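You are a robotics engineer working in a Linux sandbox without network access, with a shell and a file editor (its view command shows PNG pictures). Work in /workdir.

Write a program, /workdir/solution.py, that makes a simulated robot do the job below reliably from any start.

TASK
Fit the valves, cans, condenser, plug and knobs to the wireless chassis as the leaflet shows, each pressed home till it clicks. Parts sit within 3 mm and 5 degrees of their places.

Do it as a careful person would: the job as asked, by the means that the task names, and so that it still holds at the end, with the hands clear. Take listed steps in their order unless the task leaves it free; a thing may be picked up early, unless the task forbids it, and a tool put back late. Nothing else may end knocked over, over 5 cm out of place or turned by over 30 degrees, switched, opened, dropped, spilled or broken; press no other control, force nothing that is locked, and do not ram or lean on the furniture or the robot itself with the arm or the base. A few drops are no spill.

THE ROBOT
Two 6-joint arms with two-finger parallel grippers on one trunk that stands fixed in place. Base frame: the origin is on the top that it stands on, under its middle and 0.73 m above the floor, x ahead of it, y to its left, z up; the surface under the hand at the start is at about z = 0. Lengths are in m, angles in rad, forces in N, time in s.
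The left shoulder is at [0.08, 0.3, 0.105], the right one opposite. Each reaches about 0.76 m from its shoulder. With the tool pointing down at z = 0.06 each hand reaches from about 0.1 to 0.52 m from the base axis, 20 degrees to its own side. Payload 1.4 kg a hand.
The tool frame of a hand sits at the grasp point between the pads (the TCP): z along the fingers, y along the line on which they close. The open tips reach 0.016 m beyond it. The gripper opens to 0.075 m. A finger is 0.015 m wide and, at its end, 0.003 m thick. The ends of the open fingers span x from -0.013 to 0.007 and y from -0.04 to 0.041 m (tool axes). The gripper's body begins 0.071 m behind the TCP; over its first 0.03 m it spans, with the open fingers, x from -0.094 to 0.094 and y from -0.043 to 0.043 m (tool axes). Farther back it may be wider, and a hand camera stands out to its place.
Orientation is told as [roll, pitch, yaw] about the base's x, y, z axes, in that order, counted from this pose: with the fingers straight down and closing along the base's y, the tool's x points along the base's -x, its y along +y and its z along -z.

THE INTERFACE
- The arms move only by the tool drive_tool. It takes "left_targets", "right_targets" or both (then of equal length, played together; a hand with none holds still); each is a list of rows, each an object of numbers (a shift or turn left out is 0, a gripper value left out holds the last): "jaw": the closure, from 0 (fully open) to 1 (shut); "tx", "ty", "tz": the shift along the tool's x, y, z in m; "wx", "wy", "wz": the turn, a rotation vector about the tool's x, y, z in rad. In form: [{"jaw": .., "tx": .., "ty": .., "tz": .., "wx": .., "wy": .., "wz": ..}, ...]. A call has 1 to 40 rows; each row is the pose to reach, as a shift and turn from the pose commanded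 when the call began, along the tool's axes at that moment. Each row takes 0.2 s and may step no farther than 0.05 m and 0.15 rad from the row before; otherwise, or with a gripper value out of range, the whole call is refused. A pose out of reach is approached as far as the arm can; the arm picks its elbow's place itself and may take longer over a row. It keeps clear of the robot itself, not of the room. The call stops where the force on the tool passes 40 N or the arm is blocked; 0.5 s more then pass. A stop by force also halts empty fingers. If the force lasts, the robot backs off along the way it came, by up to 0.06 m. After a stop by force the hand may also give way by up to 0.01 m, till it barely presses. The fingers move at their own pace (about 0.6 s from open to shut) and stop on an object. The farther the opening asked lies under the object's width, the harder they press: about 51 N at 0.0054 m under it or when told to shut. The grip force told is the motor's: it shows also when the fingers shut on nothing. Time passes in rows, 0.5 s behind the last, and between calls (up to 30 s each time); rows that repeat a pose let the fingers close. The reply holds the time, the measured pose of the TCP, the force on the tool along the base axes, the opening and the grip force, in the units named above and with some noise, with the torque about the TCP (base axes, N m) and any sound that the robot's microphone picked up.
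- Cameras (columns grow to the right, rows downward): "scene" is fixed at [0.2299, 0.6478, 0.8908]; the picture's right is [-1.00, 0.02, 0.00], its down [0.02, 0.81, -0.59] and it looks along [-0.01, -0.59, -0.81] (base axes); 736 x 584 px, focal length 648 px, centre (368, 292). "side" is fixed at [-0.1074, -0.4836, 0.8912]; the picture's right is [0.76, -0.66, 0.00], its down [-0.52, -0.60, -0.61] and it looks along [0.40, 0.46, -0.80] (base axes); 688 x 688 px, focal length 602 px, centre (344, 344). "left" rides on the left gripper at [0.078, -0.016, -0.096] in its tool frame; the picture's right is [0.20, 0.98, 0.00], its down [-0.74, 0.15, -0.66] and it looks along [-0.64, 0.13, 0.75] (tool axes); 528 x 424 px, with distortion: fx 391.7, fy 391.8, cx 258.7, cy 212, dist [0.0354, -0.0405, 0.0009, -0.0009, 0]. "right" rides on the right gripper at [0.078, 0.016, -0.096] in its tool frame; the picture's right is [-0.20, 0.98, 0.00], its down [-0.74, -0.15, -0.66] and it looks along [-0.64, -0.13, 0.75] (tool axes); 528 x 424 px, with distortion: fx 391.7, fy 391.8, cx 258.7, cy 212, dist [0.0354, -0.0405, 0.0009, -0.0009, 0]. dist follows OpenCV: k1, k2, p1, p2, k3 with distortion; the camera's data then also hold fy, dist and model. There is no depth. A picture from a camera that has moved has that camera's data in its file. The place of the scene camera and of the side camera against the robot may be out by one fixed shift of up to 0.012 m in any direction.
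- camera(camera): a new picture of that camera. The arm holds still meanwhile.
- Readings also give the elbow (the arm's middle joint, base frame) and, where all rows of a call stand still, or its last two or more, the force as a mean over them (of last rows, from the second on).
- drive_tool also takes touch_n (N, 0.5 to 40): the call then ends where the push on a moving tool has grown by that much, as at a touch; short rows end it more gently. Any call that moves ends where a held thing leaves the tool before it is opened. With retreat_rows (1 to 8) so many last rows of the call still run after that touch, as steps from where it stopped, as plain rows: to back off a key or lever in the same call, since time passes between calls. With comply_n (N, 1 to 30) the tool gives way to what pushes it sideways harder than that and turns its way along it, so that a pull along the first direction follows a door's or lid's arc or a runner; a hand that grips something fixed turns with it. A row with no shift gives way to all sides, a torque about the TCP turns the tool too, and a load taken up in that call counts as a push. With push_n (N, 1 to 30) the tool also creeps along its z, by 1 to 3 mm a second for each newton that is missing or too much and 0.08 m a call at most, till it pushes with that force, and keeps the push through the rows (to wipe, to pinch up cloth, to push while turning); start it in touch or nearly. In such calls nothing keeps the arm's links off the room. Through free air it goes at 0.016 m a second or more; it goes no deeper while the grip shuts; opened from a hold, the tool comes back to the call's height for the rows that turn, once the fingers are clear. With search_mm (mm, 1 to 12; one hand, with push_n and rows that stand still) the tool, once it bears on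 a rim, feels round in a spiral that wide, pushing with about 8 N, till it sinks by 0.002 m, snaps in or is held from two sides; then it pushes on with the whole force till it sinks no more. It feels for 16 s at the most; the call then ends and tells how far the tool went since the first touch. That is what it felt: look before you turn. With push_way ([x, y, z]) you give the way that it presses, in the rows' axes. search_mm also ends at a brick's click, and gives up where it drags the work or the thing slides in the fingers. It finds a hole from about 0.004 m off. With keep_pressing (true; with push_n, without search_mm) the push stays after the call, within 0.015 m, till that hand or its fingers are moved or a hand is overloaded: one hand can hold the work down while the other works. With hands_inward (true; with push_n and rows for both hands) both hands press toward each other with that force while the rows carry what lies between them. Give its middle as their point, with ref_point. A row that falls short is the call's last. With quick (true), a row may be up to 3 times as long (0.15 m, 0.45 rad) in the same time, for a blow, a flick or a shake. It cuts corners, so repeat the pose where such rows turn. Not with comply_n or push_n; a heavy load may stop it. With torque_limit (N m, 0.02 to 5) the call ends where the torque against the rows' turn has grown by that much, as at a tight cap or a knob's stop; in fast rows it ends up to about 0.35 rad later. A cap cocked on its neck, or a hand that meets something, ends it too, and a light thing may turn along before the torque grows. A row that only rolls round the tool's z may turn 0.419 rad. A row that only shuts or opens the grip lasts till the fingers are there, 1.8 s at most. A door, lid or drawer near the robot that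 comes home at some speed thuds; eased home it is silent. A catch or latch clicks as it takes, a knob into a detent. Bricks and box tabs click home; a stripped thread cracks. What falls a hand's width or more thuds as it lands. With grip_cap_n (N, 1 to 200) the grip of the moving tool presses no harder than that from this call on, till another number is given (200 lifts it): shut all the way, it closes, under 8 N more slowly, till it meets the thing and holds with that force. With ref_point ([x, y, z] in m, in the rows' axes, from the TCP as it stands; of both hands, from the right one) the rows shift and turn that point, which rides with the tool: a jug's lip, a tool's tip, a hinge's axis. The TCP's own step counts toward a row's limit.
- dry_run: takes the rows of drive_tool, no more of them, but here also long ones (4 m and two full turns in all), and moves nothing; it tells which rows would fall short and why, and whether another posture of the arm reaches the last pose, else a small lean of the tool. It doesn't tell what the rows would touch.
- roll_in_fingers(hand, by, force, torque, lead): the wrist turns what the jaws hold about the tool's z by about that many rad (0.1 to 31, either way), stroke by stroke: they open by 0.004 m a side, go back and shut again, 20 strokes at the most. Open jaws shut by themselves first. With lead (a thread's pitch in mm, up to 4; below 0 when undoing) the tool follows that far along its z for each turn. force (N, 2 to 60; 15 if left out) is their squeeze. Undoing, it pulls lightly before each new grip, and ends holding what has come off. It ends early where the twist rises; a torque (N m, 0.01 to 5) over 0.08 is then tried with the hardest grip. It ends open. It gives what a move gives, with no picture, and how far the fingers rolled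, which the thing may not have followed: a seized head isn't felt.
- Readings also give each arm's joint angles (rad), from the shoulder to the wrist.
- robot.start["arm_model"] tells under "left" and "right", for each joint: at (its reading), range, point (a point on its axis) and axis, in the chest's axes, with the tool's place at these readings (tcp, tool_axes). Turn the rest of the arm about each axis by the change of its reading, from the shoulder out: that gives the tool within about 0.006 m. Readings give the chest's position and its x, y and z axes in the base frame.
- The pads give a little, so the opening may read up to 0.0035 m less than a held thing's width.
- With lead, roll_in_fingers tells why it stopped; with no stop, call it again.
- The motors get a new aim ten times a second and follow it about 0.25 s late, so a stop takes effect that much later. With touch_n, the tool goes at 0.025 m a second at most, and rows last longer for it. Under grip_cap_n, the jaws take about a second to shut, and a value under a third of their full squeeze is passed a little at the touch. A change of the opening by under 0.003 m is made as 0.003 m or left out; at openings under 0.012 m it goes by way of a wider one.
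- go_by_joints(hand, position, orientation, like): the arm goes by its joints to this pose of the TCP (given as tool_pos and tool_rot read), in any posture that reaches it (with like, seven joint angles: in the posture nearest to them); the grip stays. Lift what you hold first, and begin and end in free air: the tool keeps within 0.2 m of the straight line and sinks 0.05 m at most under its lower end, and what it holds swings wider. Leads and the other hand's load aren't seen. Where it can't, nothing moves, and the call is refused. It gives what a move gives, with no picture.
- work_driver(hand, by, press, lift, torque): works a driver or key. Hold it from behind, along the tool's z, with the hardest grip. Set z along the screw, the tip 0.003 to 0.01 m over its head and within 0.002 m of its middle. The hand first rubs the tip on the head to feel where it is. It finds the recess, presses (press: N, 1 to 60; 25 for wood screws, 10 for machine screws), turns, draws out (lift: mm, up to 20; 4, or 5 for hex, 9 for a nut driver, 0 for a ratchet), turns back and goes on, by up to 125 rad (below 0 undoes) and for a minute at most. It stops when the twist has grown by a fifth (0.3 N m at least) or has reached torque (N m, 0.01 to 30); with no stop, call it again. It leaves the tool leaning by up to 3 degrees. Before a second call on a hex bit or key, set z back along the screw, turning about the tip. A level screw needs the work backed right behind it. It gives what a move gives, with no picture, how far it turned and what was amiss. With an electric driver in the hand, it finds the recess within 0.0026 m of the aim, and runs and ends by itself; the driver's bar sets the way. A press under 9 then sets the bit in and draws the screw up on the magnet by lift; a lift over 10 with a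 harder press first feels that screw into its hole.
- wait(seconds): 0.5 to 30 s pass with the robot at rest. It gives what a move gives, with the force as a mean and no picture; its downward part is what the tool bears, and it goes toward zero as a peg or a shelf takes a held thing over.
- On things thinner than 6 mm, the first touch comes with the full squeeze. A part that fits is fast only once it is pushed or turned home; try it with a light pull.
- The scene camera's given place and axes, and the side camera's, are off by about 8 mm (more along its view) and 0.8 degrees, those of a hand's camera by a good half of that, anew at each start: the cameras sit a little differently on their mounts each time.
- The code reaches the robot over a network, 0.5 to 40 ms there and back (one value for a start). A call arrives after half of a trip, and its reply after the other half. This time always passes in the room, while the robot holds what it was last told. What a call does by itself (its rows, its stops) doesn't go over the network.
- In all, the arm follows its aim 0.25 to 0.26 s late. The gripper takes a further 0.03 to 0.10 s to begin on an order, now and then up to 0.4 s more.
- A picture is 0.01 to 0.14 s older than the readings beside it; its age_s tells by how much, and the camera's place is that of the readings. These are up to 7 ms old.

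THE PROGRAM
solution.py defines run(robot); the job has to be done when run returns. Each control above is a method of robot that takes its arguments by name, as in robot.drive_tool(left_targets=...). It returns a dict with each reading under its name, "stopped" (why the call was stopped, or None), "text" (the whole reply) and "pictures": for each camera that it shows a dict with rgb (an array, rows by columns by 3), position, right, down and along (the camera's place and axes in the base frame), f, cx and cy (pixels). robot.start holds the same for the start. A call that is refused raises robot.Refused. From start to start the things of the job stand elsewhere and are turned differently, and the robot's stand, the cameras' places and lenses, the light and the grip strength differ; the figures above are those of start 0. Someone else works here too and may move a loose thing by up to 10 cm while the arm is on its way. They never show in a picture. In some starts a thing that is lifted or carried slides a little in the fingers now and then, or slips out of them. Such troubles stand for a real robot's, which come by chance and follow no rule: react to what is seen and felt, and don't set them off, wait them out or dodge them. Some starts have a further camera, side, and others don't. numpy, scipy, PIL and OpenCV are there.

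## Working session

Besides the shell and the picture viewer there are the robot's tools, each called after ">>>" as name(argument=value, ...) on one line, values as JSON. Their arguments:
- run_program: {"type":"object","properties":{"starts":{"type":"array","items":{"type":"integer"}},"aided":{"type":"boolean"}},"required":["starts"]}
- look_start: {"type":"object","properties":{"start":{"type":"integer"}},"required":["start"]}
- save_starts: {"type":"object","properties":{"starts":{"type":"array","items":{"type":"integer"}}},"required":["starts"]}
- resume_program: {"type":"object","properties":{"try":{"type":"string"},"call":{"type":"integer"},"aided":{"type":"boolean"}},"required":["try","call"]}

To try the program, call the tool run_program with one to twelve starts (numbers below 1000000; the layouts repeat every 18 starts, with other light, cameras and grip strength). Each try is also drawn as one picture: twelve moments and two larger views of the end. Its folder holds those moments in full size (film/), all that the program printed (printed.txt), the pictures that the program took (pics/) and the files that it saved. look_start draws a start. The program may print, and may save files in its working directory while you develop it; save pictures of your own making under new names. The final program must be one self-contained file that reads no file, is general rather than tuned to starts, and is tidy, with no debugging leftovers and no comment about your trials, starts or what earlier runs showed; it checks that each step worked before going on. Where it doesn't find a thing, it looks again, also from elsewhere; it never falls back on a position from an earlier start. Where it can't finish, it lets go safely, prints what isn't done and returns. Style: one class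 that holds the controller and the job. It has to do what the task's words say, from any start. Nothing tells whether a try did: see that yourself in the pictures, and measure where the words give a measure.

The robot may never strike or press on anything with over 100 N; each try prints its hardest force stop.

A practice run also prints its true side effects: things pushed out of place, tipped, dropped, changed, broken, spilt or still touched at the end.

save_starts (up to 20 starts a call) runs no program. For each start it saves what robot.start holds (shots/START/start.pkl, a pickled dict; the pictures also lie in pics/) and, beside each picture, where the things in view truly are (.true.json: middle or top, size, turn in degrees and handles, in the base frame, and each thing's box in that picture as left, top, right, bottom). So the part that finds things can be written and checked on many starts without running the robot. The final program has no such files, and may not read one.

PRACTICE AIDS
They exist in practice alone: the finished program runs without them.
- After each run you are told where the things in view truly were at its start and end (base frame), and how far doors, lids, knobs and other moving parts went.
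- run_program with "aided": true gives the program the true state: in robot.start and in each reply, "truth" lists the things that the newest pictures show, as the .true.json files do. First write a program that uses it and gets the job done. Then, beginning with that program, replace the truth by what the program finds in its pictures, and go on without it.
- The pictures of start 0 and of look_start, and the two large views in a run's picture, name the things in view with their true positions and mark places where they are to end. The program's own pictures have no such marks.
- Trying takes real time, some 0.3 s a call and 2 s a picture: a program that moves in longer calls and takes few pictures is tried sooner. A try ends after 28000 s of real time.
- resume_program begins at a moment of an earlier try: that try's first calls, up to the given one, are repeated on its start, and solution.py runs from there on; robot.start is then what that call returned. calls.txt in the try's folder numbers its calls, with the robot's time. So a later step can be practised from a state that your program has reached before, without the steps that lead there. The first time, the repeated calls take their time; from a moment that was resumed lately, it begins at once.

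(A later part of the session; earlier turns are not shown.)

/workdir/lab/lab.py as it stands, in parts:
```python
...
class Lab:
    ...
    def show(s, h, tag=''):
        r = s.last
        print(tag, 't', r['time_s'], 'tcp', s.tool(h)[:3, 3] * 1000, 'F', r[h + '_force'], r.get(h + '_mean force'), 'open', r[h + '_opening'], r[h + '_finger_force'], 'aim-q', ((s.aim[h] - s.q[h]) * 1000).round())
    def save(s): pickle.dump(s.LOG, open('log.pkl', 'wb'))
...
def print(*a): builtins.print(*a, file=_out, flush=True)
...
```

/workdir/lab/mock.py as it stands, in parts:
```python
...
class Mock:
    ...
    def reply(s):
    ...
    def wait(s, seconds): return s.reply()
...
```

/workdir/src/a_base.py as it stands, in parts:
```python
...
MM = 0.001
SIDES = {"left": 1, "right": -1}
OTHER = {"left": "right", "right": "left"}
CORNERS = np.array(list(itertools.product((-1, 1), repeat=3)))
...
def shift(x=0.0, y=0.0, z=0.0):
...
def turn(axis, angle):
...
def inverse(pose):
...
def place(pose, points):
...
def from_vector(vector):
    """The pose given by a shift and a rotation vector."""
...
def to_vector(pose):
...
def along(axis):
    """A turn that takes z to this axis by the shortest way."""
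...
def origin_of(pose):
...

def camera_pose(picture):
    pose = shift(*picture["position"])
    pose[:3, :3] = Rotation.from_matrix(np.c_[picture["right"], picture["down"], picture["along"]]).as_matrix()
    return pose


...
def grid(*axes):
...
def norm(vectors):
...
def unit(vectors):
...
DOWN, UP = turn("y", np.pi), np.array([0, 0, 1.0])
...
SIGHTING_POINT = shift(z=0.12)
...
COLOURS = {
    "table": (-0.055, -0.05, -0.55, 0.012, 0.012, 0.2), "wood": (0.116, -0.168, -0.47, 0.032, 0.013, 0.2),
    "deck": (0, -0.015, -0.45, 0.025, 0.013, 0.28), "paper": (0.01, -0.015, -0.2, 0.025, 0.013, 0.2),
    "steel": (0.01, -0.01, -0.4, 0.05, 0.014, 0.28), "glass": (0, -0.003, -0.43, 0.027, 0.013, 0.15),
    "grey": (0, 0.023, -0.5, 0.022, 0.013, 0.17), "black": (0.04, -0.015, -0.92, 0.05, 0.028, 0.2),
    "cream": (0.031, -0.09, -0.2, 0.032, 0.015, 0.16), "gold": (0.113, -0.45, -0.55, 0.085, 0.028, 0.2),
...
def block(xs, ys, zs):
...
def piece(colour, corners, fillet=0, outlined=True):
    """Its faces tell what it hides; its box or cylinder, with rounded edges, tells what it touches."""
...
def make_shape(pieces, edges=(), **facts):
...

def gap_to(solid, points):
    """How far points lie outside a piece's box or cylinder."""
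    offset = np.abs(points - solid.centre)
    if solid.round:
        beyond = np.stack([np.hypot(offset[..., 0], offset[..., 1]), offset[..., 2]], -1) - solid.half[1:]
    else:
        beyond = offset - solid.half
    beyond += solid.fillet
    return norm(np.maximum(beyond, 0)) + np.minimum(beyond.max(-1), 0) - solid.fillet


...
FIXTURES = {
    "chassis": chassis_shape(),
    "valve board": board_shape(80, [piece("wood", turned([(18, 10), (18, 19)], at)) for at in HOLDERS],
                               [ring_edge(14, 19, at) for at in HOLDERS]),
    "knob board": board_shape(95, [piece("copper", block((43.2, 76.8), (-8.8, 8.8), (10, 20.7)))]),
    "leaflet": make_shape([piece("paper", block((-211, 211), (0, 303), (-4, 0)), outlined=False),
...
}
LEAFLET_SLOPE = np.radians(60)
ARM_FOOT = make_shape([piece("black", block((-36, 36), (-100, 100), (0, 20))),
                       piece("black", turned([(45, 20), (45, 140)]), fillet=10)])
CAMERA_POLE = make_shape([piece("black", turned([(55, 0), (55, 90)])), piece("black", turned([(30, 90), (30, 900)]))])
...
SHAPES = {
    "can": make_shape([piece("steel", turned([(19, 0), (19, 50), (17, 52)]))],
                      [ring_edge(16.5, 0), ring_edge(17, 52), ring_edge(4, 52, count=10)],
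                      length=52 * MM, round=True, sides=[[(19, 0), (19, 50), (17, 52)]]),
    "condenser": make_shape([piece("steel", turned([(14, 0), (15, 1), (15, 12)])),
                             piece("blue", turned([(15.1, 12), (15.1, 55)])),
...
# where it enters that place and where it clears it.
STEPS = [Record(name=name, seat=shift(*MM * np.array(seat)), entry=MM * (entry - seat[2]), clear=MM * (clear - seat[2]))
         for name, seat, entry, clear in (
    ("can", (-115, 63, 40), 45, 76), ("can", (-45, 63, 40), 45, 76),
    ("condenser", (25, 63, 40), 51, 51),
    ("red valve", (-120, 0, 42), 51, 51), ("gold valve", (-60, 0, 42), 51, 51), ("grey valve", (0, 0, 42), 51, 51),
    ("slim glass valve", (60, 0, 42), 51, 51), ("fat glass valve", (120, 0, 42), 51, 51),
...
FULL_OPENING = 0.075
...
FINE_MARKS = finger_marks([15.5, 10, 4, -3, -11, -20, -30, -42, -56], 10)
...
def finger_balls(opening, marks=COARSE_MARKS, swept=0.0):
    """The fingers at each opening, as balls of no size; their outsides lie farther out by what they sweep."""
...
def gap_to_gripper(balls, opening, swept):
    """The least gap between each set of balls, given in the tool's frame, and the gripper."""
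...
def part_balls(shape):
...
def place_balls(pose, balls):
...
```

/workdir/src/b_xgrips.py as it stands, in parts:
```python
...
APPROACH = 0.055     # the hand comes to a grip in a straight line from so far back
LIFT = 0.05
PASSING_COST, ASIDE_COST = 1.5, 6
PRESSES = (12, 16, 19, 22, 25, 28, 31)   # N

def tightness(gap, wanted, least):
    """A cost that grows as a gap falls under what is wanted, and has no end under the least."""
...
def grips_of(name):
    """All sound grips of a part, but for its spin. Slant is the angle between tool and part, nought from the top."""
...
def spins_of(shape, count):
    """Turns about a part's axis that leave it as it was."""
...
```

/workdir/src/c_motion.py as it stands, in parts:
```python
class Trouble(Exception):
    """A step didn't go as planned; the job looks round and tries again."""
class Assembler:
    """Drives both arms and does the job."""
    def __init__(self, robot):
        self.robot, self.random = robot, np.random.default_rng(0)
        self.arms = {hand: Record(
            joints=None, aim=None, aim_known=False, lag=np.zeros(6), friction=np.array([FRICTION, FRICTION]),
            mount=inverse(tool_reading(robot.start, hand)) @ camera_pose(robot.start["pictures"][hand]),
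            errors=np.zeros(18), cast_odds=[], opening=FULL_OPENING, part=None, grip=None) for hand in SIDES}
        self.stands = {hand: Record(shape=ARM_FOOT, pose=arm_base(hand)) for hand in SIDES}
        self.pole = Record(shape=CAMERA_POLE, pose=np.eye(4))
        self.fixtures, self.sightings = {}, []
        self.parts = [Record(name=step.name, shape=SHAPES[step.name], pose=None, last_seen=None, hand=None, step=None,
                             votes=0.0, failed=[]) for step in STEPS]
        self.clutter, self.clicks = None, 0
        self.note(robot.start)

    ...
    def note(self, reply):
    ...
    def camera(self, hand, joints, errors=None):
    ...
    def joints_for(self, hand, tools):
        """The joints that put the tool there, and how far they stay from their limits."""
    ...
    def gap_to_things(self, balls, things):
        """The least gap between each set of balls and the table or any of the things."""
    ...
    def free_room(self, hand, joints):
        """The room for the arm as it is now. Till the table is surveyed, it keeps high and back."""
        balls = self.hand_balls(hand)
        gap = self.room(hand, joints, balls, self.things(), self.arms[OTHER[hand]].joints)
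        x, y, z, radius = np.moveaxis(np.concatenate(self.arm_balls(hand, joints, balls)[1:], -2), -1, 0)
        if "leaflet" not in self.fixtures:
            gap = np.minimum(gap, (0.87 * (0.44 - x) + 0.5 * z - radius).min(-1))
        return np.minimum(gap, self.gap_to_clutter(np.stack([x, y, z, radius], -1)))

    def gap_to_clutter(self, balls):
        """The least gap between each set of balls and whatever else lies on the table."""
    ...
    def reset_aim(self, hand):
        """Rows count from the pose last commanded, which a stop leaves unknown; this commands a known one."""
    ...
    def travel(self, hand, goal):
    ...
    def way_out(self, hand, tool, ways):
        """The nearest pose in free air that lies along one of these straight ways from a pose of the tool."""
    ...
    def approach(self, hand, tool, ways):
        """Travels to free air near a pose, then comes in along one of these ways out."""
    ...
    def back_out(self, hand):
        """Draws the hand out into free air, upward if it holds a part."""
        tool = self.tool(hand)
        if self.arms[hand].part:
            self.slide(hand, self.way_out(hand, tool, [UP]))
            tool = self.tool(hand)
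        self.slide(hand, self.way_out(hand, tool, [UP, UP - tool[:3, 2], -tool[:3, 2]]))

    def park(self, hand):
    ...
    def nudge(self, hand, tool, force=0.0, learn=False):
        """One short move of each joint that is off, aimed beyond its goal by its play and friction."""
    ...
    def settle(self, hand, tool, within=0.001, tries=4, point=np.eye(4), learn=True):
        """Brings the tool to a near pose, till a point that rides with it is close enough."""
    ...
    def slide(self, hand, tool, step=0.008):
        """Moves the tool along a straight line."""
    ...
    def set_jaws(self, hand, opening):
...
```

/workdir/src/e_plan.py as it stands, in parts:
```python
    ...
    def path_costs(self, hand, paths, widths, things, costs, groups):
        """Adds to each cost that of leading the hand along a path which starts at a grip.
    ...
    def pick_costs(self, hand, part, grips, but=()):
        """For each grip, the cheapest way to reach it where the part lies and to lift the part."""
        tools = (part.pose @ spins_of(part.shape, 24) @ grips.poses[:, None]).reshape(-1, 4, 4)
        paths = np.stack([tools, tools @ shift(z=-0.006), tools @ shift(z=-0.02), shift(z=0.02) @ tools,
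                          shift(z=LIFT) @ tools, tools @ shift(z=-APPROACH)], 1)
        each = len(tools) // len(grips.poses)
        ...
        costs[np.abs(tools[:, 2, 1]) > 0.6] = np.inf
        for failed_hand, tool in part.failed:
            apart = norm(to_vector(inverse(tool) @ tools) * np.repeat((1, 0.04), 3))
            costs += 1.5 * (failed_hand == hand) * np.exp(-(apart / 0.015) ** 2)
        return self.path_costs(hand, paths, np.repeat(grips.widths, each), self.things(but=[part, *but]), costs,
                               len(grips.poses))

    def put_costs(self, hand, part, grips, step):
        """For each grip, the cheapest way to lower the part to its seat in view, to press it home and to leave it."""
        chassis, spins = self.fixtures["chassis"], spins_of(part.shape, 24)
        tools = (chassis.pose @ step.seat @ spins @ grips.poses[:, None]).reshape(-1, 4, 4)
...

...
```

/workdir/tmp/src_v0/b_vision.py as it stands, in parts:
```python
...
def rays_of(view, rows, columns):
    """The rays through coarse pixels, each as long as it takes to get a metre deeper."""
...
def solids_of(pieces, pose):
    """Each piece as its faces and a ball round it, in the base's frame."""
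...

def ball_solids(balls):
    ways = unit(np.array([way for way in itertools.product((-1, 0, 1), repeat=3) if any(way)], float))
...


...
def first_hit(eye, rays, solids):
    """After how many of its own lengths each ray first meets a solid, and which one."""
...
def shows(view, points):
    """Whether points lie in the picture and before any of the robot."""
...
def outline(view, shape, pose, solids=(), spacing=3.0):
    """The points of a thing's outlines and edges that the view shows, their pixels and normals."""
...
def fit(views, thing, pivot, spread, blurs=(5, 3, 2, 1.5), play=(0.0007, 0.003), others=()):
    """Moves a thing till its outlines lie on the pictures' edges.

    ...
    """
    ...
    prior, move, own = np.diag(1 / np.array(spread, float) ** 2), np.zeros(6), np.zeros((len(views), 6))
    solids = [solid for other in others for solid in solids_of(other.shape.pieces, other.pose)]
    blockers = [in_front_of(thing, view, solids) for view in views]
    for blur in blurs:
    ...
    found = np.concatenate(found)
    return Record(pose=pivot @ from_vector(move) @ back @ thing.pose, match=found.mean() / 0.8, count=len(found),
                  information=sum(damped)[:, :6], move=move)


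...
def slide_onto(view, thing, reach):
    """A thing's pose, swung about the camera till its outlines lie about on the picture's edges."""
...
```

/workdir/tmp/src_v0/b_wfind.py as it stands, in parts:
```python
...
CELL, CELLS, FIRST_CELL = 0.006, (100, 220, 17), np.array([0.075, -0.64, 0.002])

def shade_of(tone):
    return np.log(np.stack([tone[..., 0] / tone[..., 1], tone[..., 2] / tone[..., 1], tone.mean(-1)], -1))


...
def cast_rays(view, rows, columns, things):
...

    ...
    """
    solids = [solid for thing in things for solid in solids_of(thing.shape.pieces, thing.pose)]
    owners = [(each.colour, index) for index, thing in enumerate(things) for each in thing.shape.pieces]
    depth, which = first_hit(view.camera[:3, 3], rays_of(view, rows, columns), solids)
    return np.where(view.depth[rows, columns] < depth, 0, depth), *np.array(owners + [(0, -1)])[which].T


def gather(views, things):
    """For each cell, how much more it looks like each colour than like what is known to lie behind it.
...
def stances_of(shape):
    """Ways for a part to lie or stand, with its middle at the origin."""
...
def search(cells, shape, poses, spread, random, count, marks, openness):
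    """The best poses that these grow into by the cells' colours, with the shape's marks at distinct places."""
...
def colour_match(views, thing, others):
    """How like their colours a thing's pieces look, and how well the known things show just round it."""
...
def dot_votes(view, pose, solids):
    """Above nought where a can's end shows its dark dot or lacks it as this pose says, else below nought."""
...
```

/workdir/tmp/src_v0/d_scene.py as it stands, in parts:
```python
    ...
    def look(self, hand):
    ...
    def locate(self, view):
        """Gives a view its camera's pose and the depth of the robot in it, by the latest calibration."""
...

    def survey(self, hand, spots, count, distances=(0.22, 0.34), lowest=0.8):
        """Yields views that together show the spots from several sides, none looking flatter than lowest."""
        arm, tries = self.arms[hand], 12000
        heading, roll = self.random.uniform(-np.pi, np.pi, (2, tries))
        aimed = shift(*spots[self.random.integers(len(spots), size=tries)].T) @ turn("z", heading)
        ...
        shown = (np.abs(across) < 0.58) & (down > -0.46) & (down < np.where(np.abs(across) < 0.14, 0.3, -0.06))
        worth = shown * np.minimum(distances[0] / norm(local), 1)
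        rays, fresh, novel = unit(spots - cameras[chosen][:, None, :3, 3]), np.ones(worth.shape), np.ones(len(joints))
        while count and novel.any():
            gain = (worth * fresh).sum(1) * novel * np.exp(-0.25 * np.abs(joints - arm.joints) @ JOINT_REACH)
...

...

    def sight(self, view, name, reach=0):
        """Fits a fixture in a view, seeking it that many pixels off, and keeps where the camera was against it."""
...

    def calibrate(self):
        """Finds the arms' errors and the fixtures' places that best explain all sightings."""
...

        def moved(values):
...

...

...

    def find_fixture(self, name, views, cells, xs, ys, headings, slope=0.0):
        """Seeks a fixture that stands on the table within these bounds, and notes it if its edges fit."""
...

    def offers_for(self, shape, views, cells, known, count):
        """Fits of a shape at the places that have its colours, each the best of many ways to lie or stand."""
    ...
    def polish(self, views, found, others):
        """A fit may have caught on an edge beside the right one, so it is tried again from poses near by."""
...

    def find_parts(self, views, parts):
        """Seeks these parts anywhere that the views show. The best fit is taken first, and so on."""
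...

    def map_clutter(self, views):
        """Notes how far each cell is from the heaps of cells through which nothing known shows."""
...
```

```bash
cd /workdir; python3 - <<'E'
import re
def sub(path, old, new, count=1):
    s=open(path).read(); assert old in s, (path, old); open(path,'w').write(s.replace(old,new,count))
A='src/a_base.py'
sub(A,'''STEPS = [Record(name=name, seat=shift(*MM * np.array(seat)), entry=MM * (entry - seat[2]), clear=MM * (clear - seat[2]))
         for name, seat, entry, clear in (''','''STEPS = [Record(name=name, seat=shift(*MM * np.array(foot)) @ turn("z", np.pi / 2),
                entry=MM * (entry - foot[2]), clear=MM * (clear - foot[2])) for name, foot, entry, clear in (''')
sub(A,'''def gap_to(solid''','''def with_part(shape, part_shape, pose):
    """A shape with a part fixed on it."""
    added = [piece(list(COLOURS)[each.colour], place(pose, each.corners), each.fillet / MM, outlined=False)
             for each in part_shape.pieces]
    return make_shape(shape.pieces + added, [shape.edges])


def gap_to(solid''')
M='src/c_motion.py'
sub(M,'''        self.fixtures, self.sightings = {}, []
        self.parts = [Record(name=step.name, shape=SHAPES[step.name], pose=None, last_seen=None, hand=None, step=None,
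                             votes=0.0, failed=[]) for step in STEPS]
        self.clutter, self.clicks = None, 0
''','''        self.fixtures = {name: Record(name=name, shape=shape, pose=None, hand=None) for name, shape in FIXTURES.items()}
        self.parts = [Record(name=step.name, shape=SHAPES[step.name], pose=None, last_seen=None, hand=None, votes=0.0, tried=[])
                      for step in STEPS]
        self.chassis, self.sightings, self.clutter, self.clicks = self.fixtures["chassis"], [], None, 0
''')
sub(M,'''if "leaflet" not in self.fixtures:''','''if self.fixtures["leaflet"].pose is None:''')
sub(M,'''        """Draws the hand out into free air, upward if it holds a part."""
        tool = self.tool(hand)
        if self.arms[hand].part:
            self.slide(hand, self.way_out(hand, tool, [UP]))
            tool = self.tool(hand)
        self.slide(hand, self.way_out(hand, tool, [UP, UP - tool[:3, 2], -tool[:3, 2]]))
''','''        """Draws the hand out into free air: at first upward if it holds a part, else backward."""
        back = -self.tool(hand)[:3, 2]
        for ways in ([UP if self.arms[hand].part else back], [UP, UP + back, back]):
            self.slide(hand, self.way_out(hand, self.tool(hand), ways))
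''')
P='src/e_plan.py'
sub(P,'''        for failed_hand, tool in part.failed:''','''        for tried_hand, tool in part.tried:''')
sub(P,'''(failed_hand == hand)''','''(tried_hand == hand)''')
sub(P,'''chassis, spins = self.fixtures["chassis"], spins_of''','''chassis, spins = self.chassis, spins_of''')

D='src/d_scene.py'
sub(D,'''    def survey(self, hand, spots, count, distances=(0.22, 0.34), lowest=0.8):
        """Yields views that together show the spots from several sides, none looking flatter than lowest."""
        arm, tries = self.arms[hand], 12000
''','''    def survey(self, hand, spots, count, distances=(0.22, 0.34), lowest=0.8, hiding=()):
        """Yields views that together show the spots from several sides, none looking flatter than lowest."""
        self.park(OTHER[hand])
        arm, tries = self.arms[hand], 12000
''')
sub(D,'''        worth = shown * np.minimum(distances[0] / norm(local), 1)
        rays, fresh, novel = unit(spots - cameras[chosen][:, None, :3, 3]), np.ones(worth.shape), np.ones(len(joints))
''','''        eyes, solids = cameras[chosen, :3, 3], solids_in(hiding)
        shown &= np.array([first_hit(spot, eyes - spot, solids)[0] > 1 for spot in spots]).T
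        worth = shown * np.minimum(distances[0] / norm(local), 1)
        rays, fresh, novel = unit(spots - eyes[:, None]), np.ones(worth.shape), np.ones(len(joints))
''')
s=open(D).read()
a=s.index('    def sight('); b=s.index('    def calibrate(')
s=s[:a]+'''    def fit_fixture(self, view, fixture, reach=0):
        """Where one view shows a fixture, seeking it that many pixels off, or None."""
        if fixture.pose is None or len(outline(view, fixture.shape, fixture.pose)[0]) < 100:
            return None
        guess = Record(shape=fixture.shape, pose=slide_onto(view, fixture, reach) if reach else fixture.pose)
        found = fit([view], guess, view.camera @ SIGHTING_POINT, np.repeat((0.01, 0.04) if reach else (0.004, 0.015), 3),
                    (5, 4, 3, 2, 1.5), (0.0004, 0.002),
                    self.things(but=[fixture]) + [part for part in self.parts if part.hand])
        return found if found.match > 0.75 and found.count > 80 else None

    def sight(self, view, fixture, reach=0):
        """Keeps where the camera was against a fixture, if the view shows it."""
        found = self.fit_fixture(view, fixture, reach)
        if found:
            self.sightings.append(Record(hand=view.hand, name=fixture.name, joints=view.postures[view.hand][0],
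                                         seen=inverse(found.pose) @ view.camera @ SIGHTING_POINT,
                                         weight=np.linalg.cholesky(found.information + 1e-3 * np.eye(6)).T))
        return found is not None

'''+s[b:]
a=s.index('    def find_fixture('); b=s.index('    def offers_for(')
s=s[:a]+'''    def find_fixture(self, fixture, views, cells):
        """Seeks a fixture that stands on the table, and notes its pose if its edges fit."""
        shape, best, slope = fixture.shape, None, LEAFLET_SLOPE * (fixture.name == "leaflet")
        x, y, heading = (self.random.uniform(*bounds, 30000) for bounds in BOUNDS[fixture.name])
        poses = shift(x, y) @ turn("z", heading) @ turn("x", slope)
        for pose in search(cells, LEAFLET_FOOT if slope else shape, poses, (0.006, 0.006, 0, 0, 0, 0.04), self.random,
                           6 if slope else 3, shape.bounds.half * CORNERS, 1):
            guess = Record(shape=shape, pose=pose)
            if len(views) == 1:
                guess.pose = slide_onto(views[0], guess, 30)
            loose = 0.03 if len(views) == 1 else 0.005
            found = fit(views, guess, origin_of(pose), (0.01, 0.01, loose / 3, loose, loose, 0.05), (8, 6, 4, 3, 2, 1.5),
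                        others=self.things(but=[fixture]))
            if found.count > 300 and (best is None or found.match > best.match):
                best = found
        if best is None or best.match < (0.6 if "board" in fixture.name else 0.85):
            return False
        fixture.pose = best.pose if slope else on_table(best.pose)
        return True

    def fit_part(self, views, shape, pose, others, blurs=(6, 4, 3, 2, 1.3), spread=(0.005, 0.15), most=10):
        """Fits a resting part in the nearest views that show it, and rates the fit by its edges and colours."""
        middle = pose @ shift(z=shape.length / 2)
        depths = [(middle[:3, 3] - view.camera[:3, 3]) @ view.camera[:3, 2] for view in views]
        views = [views[k] for k in np.argsort(depths) if 0.04 < depths[k] < 0.45 and shows(views[k], middle[:3, 3])]
        if not views:
            return Record(shape=shape, pose=pose, rating=0.0, count=0)
        others = [other for other in others if gap_to(other.shape.bounds, place(inverse(other.pose), middle[:3, 3])) < 0.12]
        spread = np.repeat(spread, 3) * (1, 1, 1, 1, 1, 1e-3 if shape.round else 1)
        found = fit(views[:most], Record(shape=shape, pose=pose), middle, spread, blurs, others=others)
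        colour, around = colour_match(views[:most], found, others)
        found.rating = (0.5 * found.match + 0.25 * colour + 0.3 * min(around, 0.8)) * found.count / (found.count + 10)
        found.rating -= min(20 * max(abs(self.height_over_ground(found)) - 0.003, 0), 0.15)
        return found

    def height_over_ground(self, part):
        """How far a part floats over the table, a board or the deck; below nought if it is sunk into one."""
        corners = place(part.pose, np.vstack([each.corners for each in part.shape.pieces]))
        corners = np.vstack([corners, (corners + corners[::-1]) / 2, (corners + np.roll(corners, 32, 0)) / 2])
        grounds = [each for each in self.fixtures.values() if each.name != "leaflet" and each.pose is not None]
        return min([corners[:, 2].min()] + [gap_to(each.shape.pieces[0], place(inverse(each.pose), corners)).min()
                                            for each in grounds])

'''+s[b:]
a=s.index('    def find_parts('); b=s.index('    def map_clutter(')
s=s[:a]+'''    def find_parts(self, views):
        """Seeks the lost parts anywhere that the views show. The best fit is taken first, and so on."""
        for count, least in ((2, 0.84), (4, 0.8), (6, 0.76)):
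            known, lost = self.things(), [part.name for part in self.parts if part.pose is None]
            if not lost:
                return
            cells = gather(views, known)
            offers = [(name, offer) for name in dict.fromkeys(lost)
                      for offer in self.offers_for(SHAPES[name], views, cells, known, count * lost.count(name))]
            for name, offer in sorted(offers, key=lambda each: -each[1].rating):
                wanted = [part for part in self.parts if part.name == name and part.pose is None]
                middle = place_balls(offer.pose, np.array([(*offer.shape.bounds.centre, 0)]))
                if wanted and offer.rating > least and self.gap_to_things(middle, self.things()) > 0.002:
                    self.accept(wanted[0], offer, views)

    def accept(self, part, found, views):
        """Takes a fit as the part's place, set down on what it rests on."""
        part.votes *= 0 if part.pose is None else np.sign(part.pose[:3, 2] @ found.pose[:3, 2])
        height = self.height_over_ground(found)
        part.pose = shift(z=-height * (height < 0.003)) @ found.pose
        self.tell_ends(part, views, part.pose)

    def lose(self, part):
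        if part.hand:
            self.arms[part.hand].part = None
        part.last_seen, part.pose, part.hand = part.pose[:2, 3], None, None

    def tell_ends(self, part, views, seen):
        """Turns a can, which these views show at that pose, end for end if its dot says so. Tells whether it did."""
        if part.name == "can":
            part.votes += sum(dot_votes(view, seen, solids_in(self.things(but=[part]))) for view in views)
        if part.votes >= 0:
            return False
        part.pose, part.votes = part.pose @ shift(z=part.shape.length) @ DOWN, -part.votes
        if part.hand:
            self.arms[part.hand].grip = inverse(part.pose) @ self.tool(part.hand)
        return True

'''+s[b:]
s+='''
    # ---- Surveys ----

    def learn_arm(self, hand):
        """Calibrates an arm on the chassis, which is first sought if need be. Gives the views that it took."""
        views = []
        for view in self.survey(hand, MIDDLE_SPOTS, 10, (0.3, 0.36), 0.9):
            views.append(view)
            if self.chassis.pose is not None or self.find_fixture(self.chassis, [view], gather([view], [])):
                if self.sight(view, self.chassis, 50):
                    self.calibrate()
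            if sum(each.hand == hand for each in self.sightings) == 2:
                break
        else:
            raise Trouble("the chassis wasn't found")
        for view in self.survey(hand, place(self.chassis.pose, DECK_SPOTS), 6, (0.16, 0.28), 0.55):
            views.append(view)
            if self.sight(view, self.chassis, 24):
                self.calibrate()
        return views

    def survey_table(self):
        """Finds the chassis, the boards, the leaflet, the parts and whatever else lies about."""
        views = []
        for hand in SIDES:
            views += self.learn_arm(hand)
            views += self.survey(hand, LEAFLET_SPOTS, 2, (0.35, 0.5), 0.1)
            views += self.survey(hand, TABLE_SPOTS[SIDES[hand] * TABLE_SPOTS[:, 1] > 0.1], 9)
        for view in views:
            self.locate(view)
        for hand in ("left", "right", None):
            cells = gather(views, self.things())
            for fixture in self.fixtures.values():
                if fixture.pose is None:
                    self.find_fixture(fixture, views, cells)
            if hand is None or self.fixtures["leaflet"].pose is not None:
                break
            views += self.survey(hand, LEAFLET_SPOTS, 3, (0.3, 0.45), 0.3)
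        self.find_parts(views)
        self.sightings = []
        for view, fixture in itertools.product(views, self.fixtures.values()):
            if fixture.name != "leaflet":
                self.sight(view, fixture)
        self.calibrate()
        for view in views:
            self.locate(view)
        self.refit(views, self.parts)
        for hand in SIDES:
            if any(part.pose is None for part in self.parts):
                seen = gather(views, self.things()).seen[(*np.int32((TABLE_SPOTS - FIRST_CELL) / CELL).T,)]
                own = np.flatnonzero(SIDES[hand] * TABLE_SPOTS[:, 1] > 0)
                views += self.survey(hand, TABLE_SPOTS[own[np.argsort(seen[own])[:len(own) // 2]]], 5, lowest=0.7)
        self.find_parts(views)
        self.map_clutter(views)

    def refit(self, views, parts):
        """Fits loose parts anew where the views show them; one that is gone from its place is lost."""
        for part in parts:
            if part.pose is not None and not part.hand:
                others = self.things(but=[part])
                found = self.fit_part(views, part.shape, part.pose, others)
                if found.count > 100 * min(len(views), 3) * part.shape.length ** 0.5 / 0.5:
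                    found = self.polish(views, found, others)
                    if found.rating > 0.72:
                        self.accept(part, found, views)
                    else:
                        self.lose(part)

    def inspect(self, part):
        """Looks at a part and its neighbours from close by."""
        middle = (part.pose @ shift(z=part.shape.length / 2))[:3, 3]
        spots = np.vstack([place(part.pose, np.outer((0, 0.5, 1), part.shape.length * UP)) + 0.004 * UP])
        views = list(self.survey("left" if middle[1] > 0 else "right", spots, 3, (0.15, 0.22), 0.6, self.things(but=[part])))
        self.refit(views, [part] + [other for other in self.things(but=[part, *self.fixtures.values()])
                                    if norm(other.pose[:3, 3] - middle) < 0.12])

    def seek(self, part):
        """Looks for a lost part round its last place, then all over the table, keeping high meanwhile."""
        clutter, self.clutter, views = self.clutter, None, []
        try:
            for reach in (0.13, 0.26, 2) if part.last_seen is not None else [2]:
                spots = TABLE_SPOTS[norm(TABLE_SPOTS[:, :2] - (0 if part.last_seen is None else part.last_seen)) < reach]
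                for hand, side in SIDES.items():
                    own = spots[side * spots[:, 1] > 0]
                    if len(own) > len(spots) / 6:
                        views += self.survey(hand, own, 3 + len(own) // 14, lowest=0.7)
                self.refit(views, self.parts)
                self.find_parts(views)
                if part.pose is not None:
                    return
        finally:
            self.clutter = clutter
        raise Trouble(f"the {part.name} wasn't found")

    def find_chassis_again(self, hand):
        """Makes sure of the chassis's place, in case it has been moved."""
        for view in self.survey(hand, (place(self.chassis.pose, DECK_SPOTS) + MIDDLE_SPOTS.mean(0)) / 2, 6, (0.3, 0.36), 0.9):
            if self.fit_fixture(view, self.chassis) or self.find_fixture(self.chassis, [view], gather([view], [])):
                self.see_chassis(view)
                return

    def see_chassis(self, view):
        """Where a view shows the chassis, which is noted if it has shifted."""
        found = self.fit_fixture(view, self.chassis) or self.fit_fixture(view, self.chassis, 30)
        if not found:
            raise Trouble("the chassis isn't where it was")
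        if norm(place(found.pose, DECK_SPOTS) - place(self.chassis.pose, DECK_SPOTS)).mean() > 0.005:
            self.chassis.pose = on_table(found.pose)
        return found.pose

    def see_part(self, view, part, pose, pivot, spread):
        """Where one view shows a part that is about at this pose, free to stray from it about the pivot's axes."""
        others, best = self.things(but=[part]), None
        steps = np.vstack([np.zeros(6), 2 * np.diag(spread), -2 * np.diag(spread)])
        for step in steps[np.r_[True, np.tile(np.array(spread) > np.repeat((0.0015, 0.04), 3), 2)]]:
            guess = Record(shape=part.shape, pose=pivot @ from_vector(step) @ inverse(pivot) @ pose)
            found = fit([view], guess, pivot, spread, (7, 5, 3.5, 2.5, 1.7, 1.3), (0.0002, 0.001), others)
            found.rating = 0.7 * found.match + 0.3 * colour_match([view], found, others)[0]
            if best is None or found.rating > best.rating + 0.03:
                best = found
            if best.rating > 0.9:
                break
        self.seen = best
        if best.rating < 0.55:
            raise Trouble(f"the {part.name} isn't where it was")
        return best.pose
'''
s=s.replace('''        spots = np.vstack([place(part.pose, np.outer((0, 0.5, 1), part.shape.length * UP)) + 0.004 * UP])''','''        spots = place(part.pose, np.outer((0, 0.5, 1), part.shape.length * UP)) + 0.004 * UP''')
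s=s.replace('''found.count > 100 * min(len(views), 3) * part.shape.length ** 0.5 / 0.5''','''found.count > 80''')
open(D,'w').write(s)

V='src/b_vision.py'
sub(V,'''def ball_solids''','''def solids_in(things):
    return [solid for thing in things for solid in solids_of(thing.shape.pieces, thing.pose)]


def ball_solids''')
sub(V,'''    solids = [solid for other in others for solid in solids_of(other.shape.pieces, other.pose)]
''','''    solids = solids_in(others)
''')
sub(V,'''    return Record(pose=pivot @ from_vector(move) @ back @ thing.pose, match=found.mean() / 0.8, count=len(found),
                  information=sum(damped)[:, :6], move=move)''','''    return Record(shape=thing.shape, pose=pivot @ from_vector(move) @ back @ thing.pose, match=found.mean() / 0.8,
                  count=len(found), information=sum(damped)[:, :6])''')
W='src/b_wfind.py'
sub(W,'''    solids = [solid for thing in things for solid in solids_of(thing.shape.pieces, thing.pose)]
    owners''','''    owners''')
sub(W,'''rays_of(view, rows, columns), solids)''','''rays_of(view, rows, columns), solids_in(things))''')
sub(W,'''

def shade_of''','''
# Where to look, and the bounds of x, y and heading within which each fixture is sought.
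MIDDLE_SPOTS = np.stack(grid([0.25, 0.31, 0.37], [-0.04, 0.03, 0.1], [0.04]), -1)
DECK_SPOTS = np.stack(grid(np.linspace(-0.13, 0.13, 6), np.linspace(-0.07, 0.07, 3), [0.045]), -1)
LEAFLET_SPOTS = np.stack(grid([0.5, 0.6], np.linspace(-0.2, 0.3, 6), [0.05, 0.2]), -1)
TABLE_SPOTS = np.stack(grid(np.arange(0.1, 0.6, 0.04), np.arange(-0.5, 0.51, 0.04), [0.02]), -1)
BOUNDS = {"chassis": ((0.15, 0.48), (-0.22, 0.25), (-np.pi, np.pi)), "leaflet": ((0.4, 0.6), (-0.2, 0.25), (-2.1, -1.05)),
          "valve board": ((0.2, 0.48), (0.1, 0.5), (-np.pi, np.pi)), "knob board": ((0.2, 0.48), (-0.5, -0.05), (-np.pi, np.pi))}


def shade_of''')
sub(A,'''LEAFLET_SLOPE = np.radians(60)
''','''LEAFLET_SLOPE = np.radians(60)
LEAFLET_FOOT = make_shape([piece("paper", block((-211, 211), (5, 40), (-4, 0)))])
''')
sub(A,'''def camera_pose''','''def on_table(pose):
    return shift(*pose[:2, 3]) @ turn("z", np.arctan2(pose[1, 0], pose[0, 0]))


def camera_pose''')
E
cat > src/f_job.py <<'E'

    # ---- Handling parts ----

    def opening_for(self, hand, part, tool, width):
        """As wide an opening as there is room for beside a part, on the way to a grip or from it."""
        stand_offs, other = np.arange(0.002, 0.0095, 0.001), OTHER[hand]
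        path = tool @ shift(z=-np.arange(0, 0.05, 0.006))
        fingers = place_balls(path[:, None], finger_balls(width + 2 * stand_offs, FINE_MARKS))
        to_other = gap_to_gripper(place_balls(inverse(self.tool(other)), fingers), np.array(self.arms[other].opening), 0)
        gaps = np.minimum(self.gap_to_things(fingers, self.things(but=[part])), to_other).min(0)
        return min(width + 2 * stand_offs[gaps > np.minimum(gaps[0], stand_offs) - 0.0005].max(), FULL_OPENING)

    def take(self, hand, part, tool, width):
        """Brings the open hand to a grip, looking at the part on the way, and closes it."""
        arm, grip, seen = self.arms[hand], inverse(part.pose) @ tool, part.pose
        self.set_jaws(hand, self.opening_for(hand, part, tool, width))
        self.approach(hand, tool @ shift(z=-APPROACH), [-tool[:3, 2], UP])
        for back in (0.032, 0.01):
            view = self.look(hand)
            spread = (0.0025, 0.0025, 0.0025, 0.05, 0.05, 1e-4 if part.shape.round else 0.05)
            seen = self.see_part(view, part, seen, seen @ shift(z=part.shape.length / 2), spread)
            if self.tell_ends(part, [view], seen):
                raise Trouble("the can is the other way round")
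            self.settle(hand, seen @ grip @ shift(z=-back - 0.022), 0.002)
            self.slide(hand, seen @ grip @ shift(z=-back))
            self.settle(hand, seen @ grip @ shift(z=-back), 0.0012, learn=back > 0.02)
        self.slide(hand, seen @ grip, 0.004)
        self.settle(hand, seen @ grip, 0.0012, 2, learn=False)
        miss = to_vector(inverse(seen @ grip) @ self.tool(hand))
        if miss[2] < -0.005:
            raise Trouble(f"the fingers didn't get round the {part.name}")
        self.set_jaws(hand, 0)
        if not -0.007 < arm.opening - width < 0.004:
            raise Trouble(f"the grip on the {part.name} is wrong")
        if part.hand:
            self.arms[part.hand].part = None
        part.hand, arm.part, arm.grip = hand, part, grip @ from_vector(miss * (1, 0, 1, 0, 1, 0))
        self.note(self.reply)

    def let_go(self, hand, part):
        arm = self.arms[hand]
        if part.hand == hand:
            part.hand = arm.part = None
        self.set_jaws(hand, self.opening_for(hand, part, self.tool(hand), arm.opening + 0.0015))

    def check_grip(self, hand, view=None):
        """Sees how the part sits in the fingers. Tells how far it is from where it was thought to be."""
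        arm, view = self.arms[hand], view or self.look(hand)
        part, tool = arm.part, self.tool(hand)
        seen = self.see_part(view, part, part.pose, tool, (0.003, 0.001, 0.003, 0.02, 0.1, 0.02))
        slid = norm(place(seen, part_balls(part.shape)[:, :3]) - place(part.pose, part_balls(part.shape)[:, :3])).max()
        part.pose, arm.grip = seen, inverse(seen) @ tool
        if self.tell_ends(part, [view], seen):
            raise Trouble("the can is the other way round")
        return slid

    def pick(self, part, plan):
        if not np.isfinite(plan.cost):
            raise Trouble(f"there is no way to grip the {part.name}")
        self.park(OTHER[plan.hand])
        part.tried.append((plan.hand, plan.tool))
        self.take(plan.hand, part, plan.tool, plan.width)
        self.slide(plan.hand, shift(z=LIFT) @ self.tool(plan.hand))
        self.back_out(plan.hand)
        self.check_grip(plan.hand)

    def pass_on(self, part, passing):
        """Gives a part to the other hand, unless it has slid on the way."""
        giver, taker = part.hand, OTHER[part.hand]
        self.park(taker)
        self.travel(giver, self.joints_for(giver, passing.pose @ self.arms[giver].grip)[0])
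        if self.check_grip(giver) < 0.003:
            self.take(taker, part, part.pose @ passing.second, passing.width)
            self.let_go(giver, part)
            self.slide(giver, self.tool(giver) @ shift(z=-APPROACH))
            self.back_out(giver)
            self.park(giver)
            self.check_grip(taker)

    def set_aside(self, part, count=8000):
        """Stands or lays the held part on a free patch of the table."""
        hand, arm, shape = part.hand, self.arms[part.hand], part.shape
        middles = self.random.uniform((0.13, -0.44, 0.005), (0.48, 0.44, 0.005), (count, 3))
        poses = shift(*middles.T) @ turn("z", self.random.uniform(0, 2 * np.pi, count))
        poses = poses @ self.random.choice(stances_of(shape), count) @ self.random.choice(spins_of(shape, 24), count)
        poses = shift(z=-place(poses, part_balls(shape)[:, :3])[..., 2].min(-1)) @ poses
        things, rise = self.things(), np.round(poses[:, 2, 2])
        free = [gap_to(each.shape.bounds, place(inverse(each.pose), middles)) for each in [*things, *self.stands.values(), self.pole]]
        free = np.min(free + [self.gap_to_clutter(np.c_[middles, np.zeros(count)][:, None])], 0)
        costs = 3 * tightness(free - np.maximum(shape.length / 2 * (rise == 0), 0.02), 0.04, 0.005) + 1 - rise
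        costs[(rise != 0) & (not shape.round) | (rise < 0) & ("valve" in part.name)] = np.inf
        paths = shift(z=[0, 0.006, 0.02, LIFT]) @ (poses @ arm.grip)[:, None]
        best = self.path_costs(hand, paths, np.full(count, arm.opening), things, costs, 1)
        if not np.isfinite(best.costs[0]):
            raise Trouble(f"there is no room to put the {part.name} down")
        self.park(OTHER[hand])
        pose = poses[best.index[0]]
        self.approach(hand, shift(z=0.025) @ pose @ arm.grip, [UP])
        self.check_grip(hand)
        self.slide(hand, shift(z=0.005) @ pose @ arm.grip)
        self.lower(hand, pose, 0.003, -0.006)
        self.let_go(hand, part)
        part.pose = pose
        self.back_out(hand)

    # ---- Putting parts in ----

    def see_seat(self, hand, seat):
        """Where the hand's camera shows a seat; it also checks the grip."""
        view = self.look(hand)
        self.check_grip(hand, view)
        return self.see_chassis(view) @ seat, view

    def lower(self, hand, goal, start, end):
        """Lowers the held part over a pose in short steps between two heights, till it rests on something."""
        arm = self.arms[hand]
        self.settle(hand, shift(z=start) @ goal @ arm.grip, 0.0007, 5, inverse(arm.grip))
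        for height in np.arange(start - 0.002, end, -0.002):
            self.nudge(hand, shift(z=height) @ goal @ arm.grip)
            if (inverse(goal) @ arm.part.pose)[2, 3] > height + 0.003:
                break

    def set_upright(self, hand, seat, step):
        """Sets the held part upright about its foot. Tells whether that foot is in its seat."""
        arm = self.arms[hand]
        for last in (False, False, False, True):
            goal, view = self.see_seat(hand, seat)
            part, miss = arm.part, (inverse(goal) @ arm.part.pose)[:3, 3]
            if miss[2] > step.entry - 0.0015 or norm(miss[:2]) > 0.003:
                return False
            goal = goal @ shift(z=miss[2])
            pinned = shift(*(goal[:3, 3] - part.pose[:3, 3])) @ part.pose
            pinned = self.see_part(view, part, pinned, pinned, (0.0004, 0.0004, 0.001, 0.04, 0.04, 1e-4))
            self.pinned = inverse(goal) @ pinned
            if last or norm(np.cross(pinned[:3, 2], goal[:3, 2])) < 0.022:
                return True
            tool = pinned @ inverse(along((inverse(goal) @ pinned)[:3, 2])) @ inverse(pinned) @ self.tool(hand)
            for _ in range(2):
                self.nudge(hand, tool, TOUCH)

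    def press(self, hand, clicks):
        """Presses the held part down harder and harder, till it clicks."""
        for force in PRESSES:
            if self.clicks == clicks:
                self.nudge(hand, self.tool(hand), force)

    def put_in(self, part, step, tool):
        """Lines the held part up with its seat, lowers it in and presses it home."""
        hand, arm, clicks = part.hand, self.arms[part.hand], self.clicks
        seat = inverse(self.chassis.pose) @ tool @ inverse(arm.grip)
        self.park(OTHER[hand])
        self.travel(hand, self.joints_for(hand, self.way_out(hand, shift(z=step.clear + 0.015) @ tool, [UP]))[0])
        for height in sorted({step.clear + 0.007, step.entry + 0.007}, reverse=True):
            goal, _ = self.see_seat(hand, seat)
            above = max((inverse(goal) @ part.pose)[2, 3], height)
            self.settle(hand, shift(z=above) @ goal @ arm.grip, 0.0015, 3, inverse(arm.grip))
            self.slide(hand, shift(z=height) @ goal @ arm.grip)
            self.settle(hand, shift(z=height) @ goal @ arm.grip, 0.001, 3, inverse(arm.grip))
        for offset in (0, 0, 0.0018, -0.0018):
            goal, view = self.see_seat(hand, seat)
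            away = unit((goal[:3, 3] - view.camera[:3, 3]) * (1, 1, 0))
            self.lower(hand, shift(*offset * away) @ goal, step.entry + 0.003, -0.001)
            self.nudge(hand, self.tool(hand), TOUCH)
            if self.set_upright(hand, seat, step):
                self.press(hand, clicks)
            self.nudge(hand, self.tool(hand))
            if self.clicks > clicks:
                break
            self.slide(hand, shift(z=step.entry + 0.007) @ goal @ arm.grip, 0.004)
        else:
            raise Trouble(f"the {part.name} didn't click")
        self.chassis.shape = with_part(self.chassis.shape, part.shape, step.seat)
        self.parts = [other for other in self.parts if other is not part]
        self.undone = [other for other in self.undone if other is not step]
        self.let_go(hand, part)
        self.back_out(hand)

    # ---- The job ----

    def in_the_way(self, part):
        """The loose part that most hinders the fingers at this one, if any does much."""
        def cost(but):
            return min(self.pick_costs(hand, part, grips_of(part.name), but).costs.min() for hand in SIDES)

        near = [other for other in self.things(but=[part, *self.fixtures.values()])
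                if norm(other.pose[:3, 3] - part.pose[:3, 3]) < 0.15]
        costs = [cost([]) - 2] + [cost([other]) for other in near]
        return [None, *near][np.argmin(costs)]

    def work_on(self, step):
        """One try at a step of the leaflet."""
        part = min((part for part in self.parts if part.name == step.name),
                   key=lambda part: (not part.hand, part.pose is None, len(part.tried)))
        for other in self.parts:
            if other.hand and other is not part:
                self.set_aside(other)
        if not part.hand:
            if part.pose is not None:
                self.inspect(part)
            if part.pose is None:
                self.seek(part)
                return
            plan = self.plan(part, step)
            other = plan.cost > ASIDE_COST and self.in_the_way(part)
            if other:
                self.pick(other, self.plan(other))
                return
            self.pick(part, plan)
        for _ in range(4):
            plan = self.plan(part, step)
            if plan.put is not None:
                self.put_in(part, step, plan.put)
                return
            if not plan.passing:
                break
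            self.pass_on(part, plan.passing)
        self.set_aside(part)

    def recover(self):
        """Notes what has been dropped, and draws both hands out into free air."""
        self.note(self.robot.wait(seconds=1))
        for hand, arm in sorted(self.arms.items(), key=lambda each: bool(each[1].part)):
            self.reset_aim(hand)
            if arm.part and arm.opening < 0.004:
                self.lose(arm.part)
            if not arm.part and self.reply[hand + "_finger_force"] > 5:
                self.set_jaws(hand, arm.opening + 0.01)
            self.back_out(hand)

    def attempt(self, work, *arguments):
        try:
            work(*arguments)
        except (Trouble, self.robot.Refused) as trouble:
            print(f"Trouble: {trouble}.")
            if work != self.recover:
                self.attempt(self.recover)

    def wake(self):
        for hand in SIDES:
            self.reset_aim(hand)
            self.slide(hand, shift(-0.03, 0, 0.06) @ self.tool(hand) @ turn("y", -0.25), 0.02)

    def do_job(self):
        self.undone = list(STEPS)
        self.attempt(self.wake)
        for _ in range(3):
            if self.clutter is None:
                self.attempt(self.survey_table)
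        for step in 2 * STEPS if self.clutter is not None else ():
            for _ in range(7):
                if any(step is other for other in self.undone):
                    self.attempt(self.work_on, step)
        for part in self.parts:
            if part.hand:
                self.attempt(self.set_aside, part)
        for hand in SIDES:
            self.attempt(self.park, hand)
        print("Not fitted: " + ", ".join(step.name for step in self.undone) if self.undone else "All parts are fitted.")
E
cat > src/z_run.py <<'E'


def run(robot):
    Assembler(robot).do_job()
E
sed -i 's/^PRESSES = (12, 16, 19, 22, 25, 28, 31)   # N/TOUCH, PRESSES = 6, (12, 16, 19, 22, 25, 28, 31)   # N/' src/b_xgrips.py; grep -n TOUCH src/b_xgrips.py
```

```text
9:TOUCH, PRESSES = 6, (12, 16, 19, 22, 25, 28, 31)   # N
```

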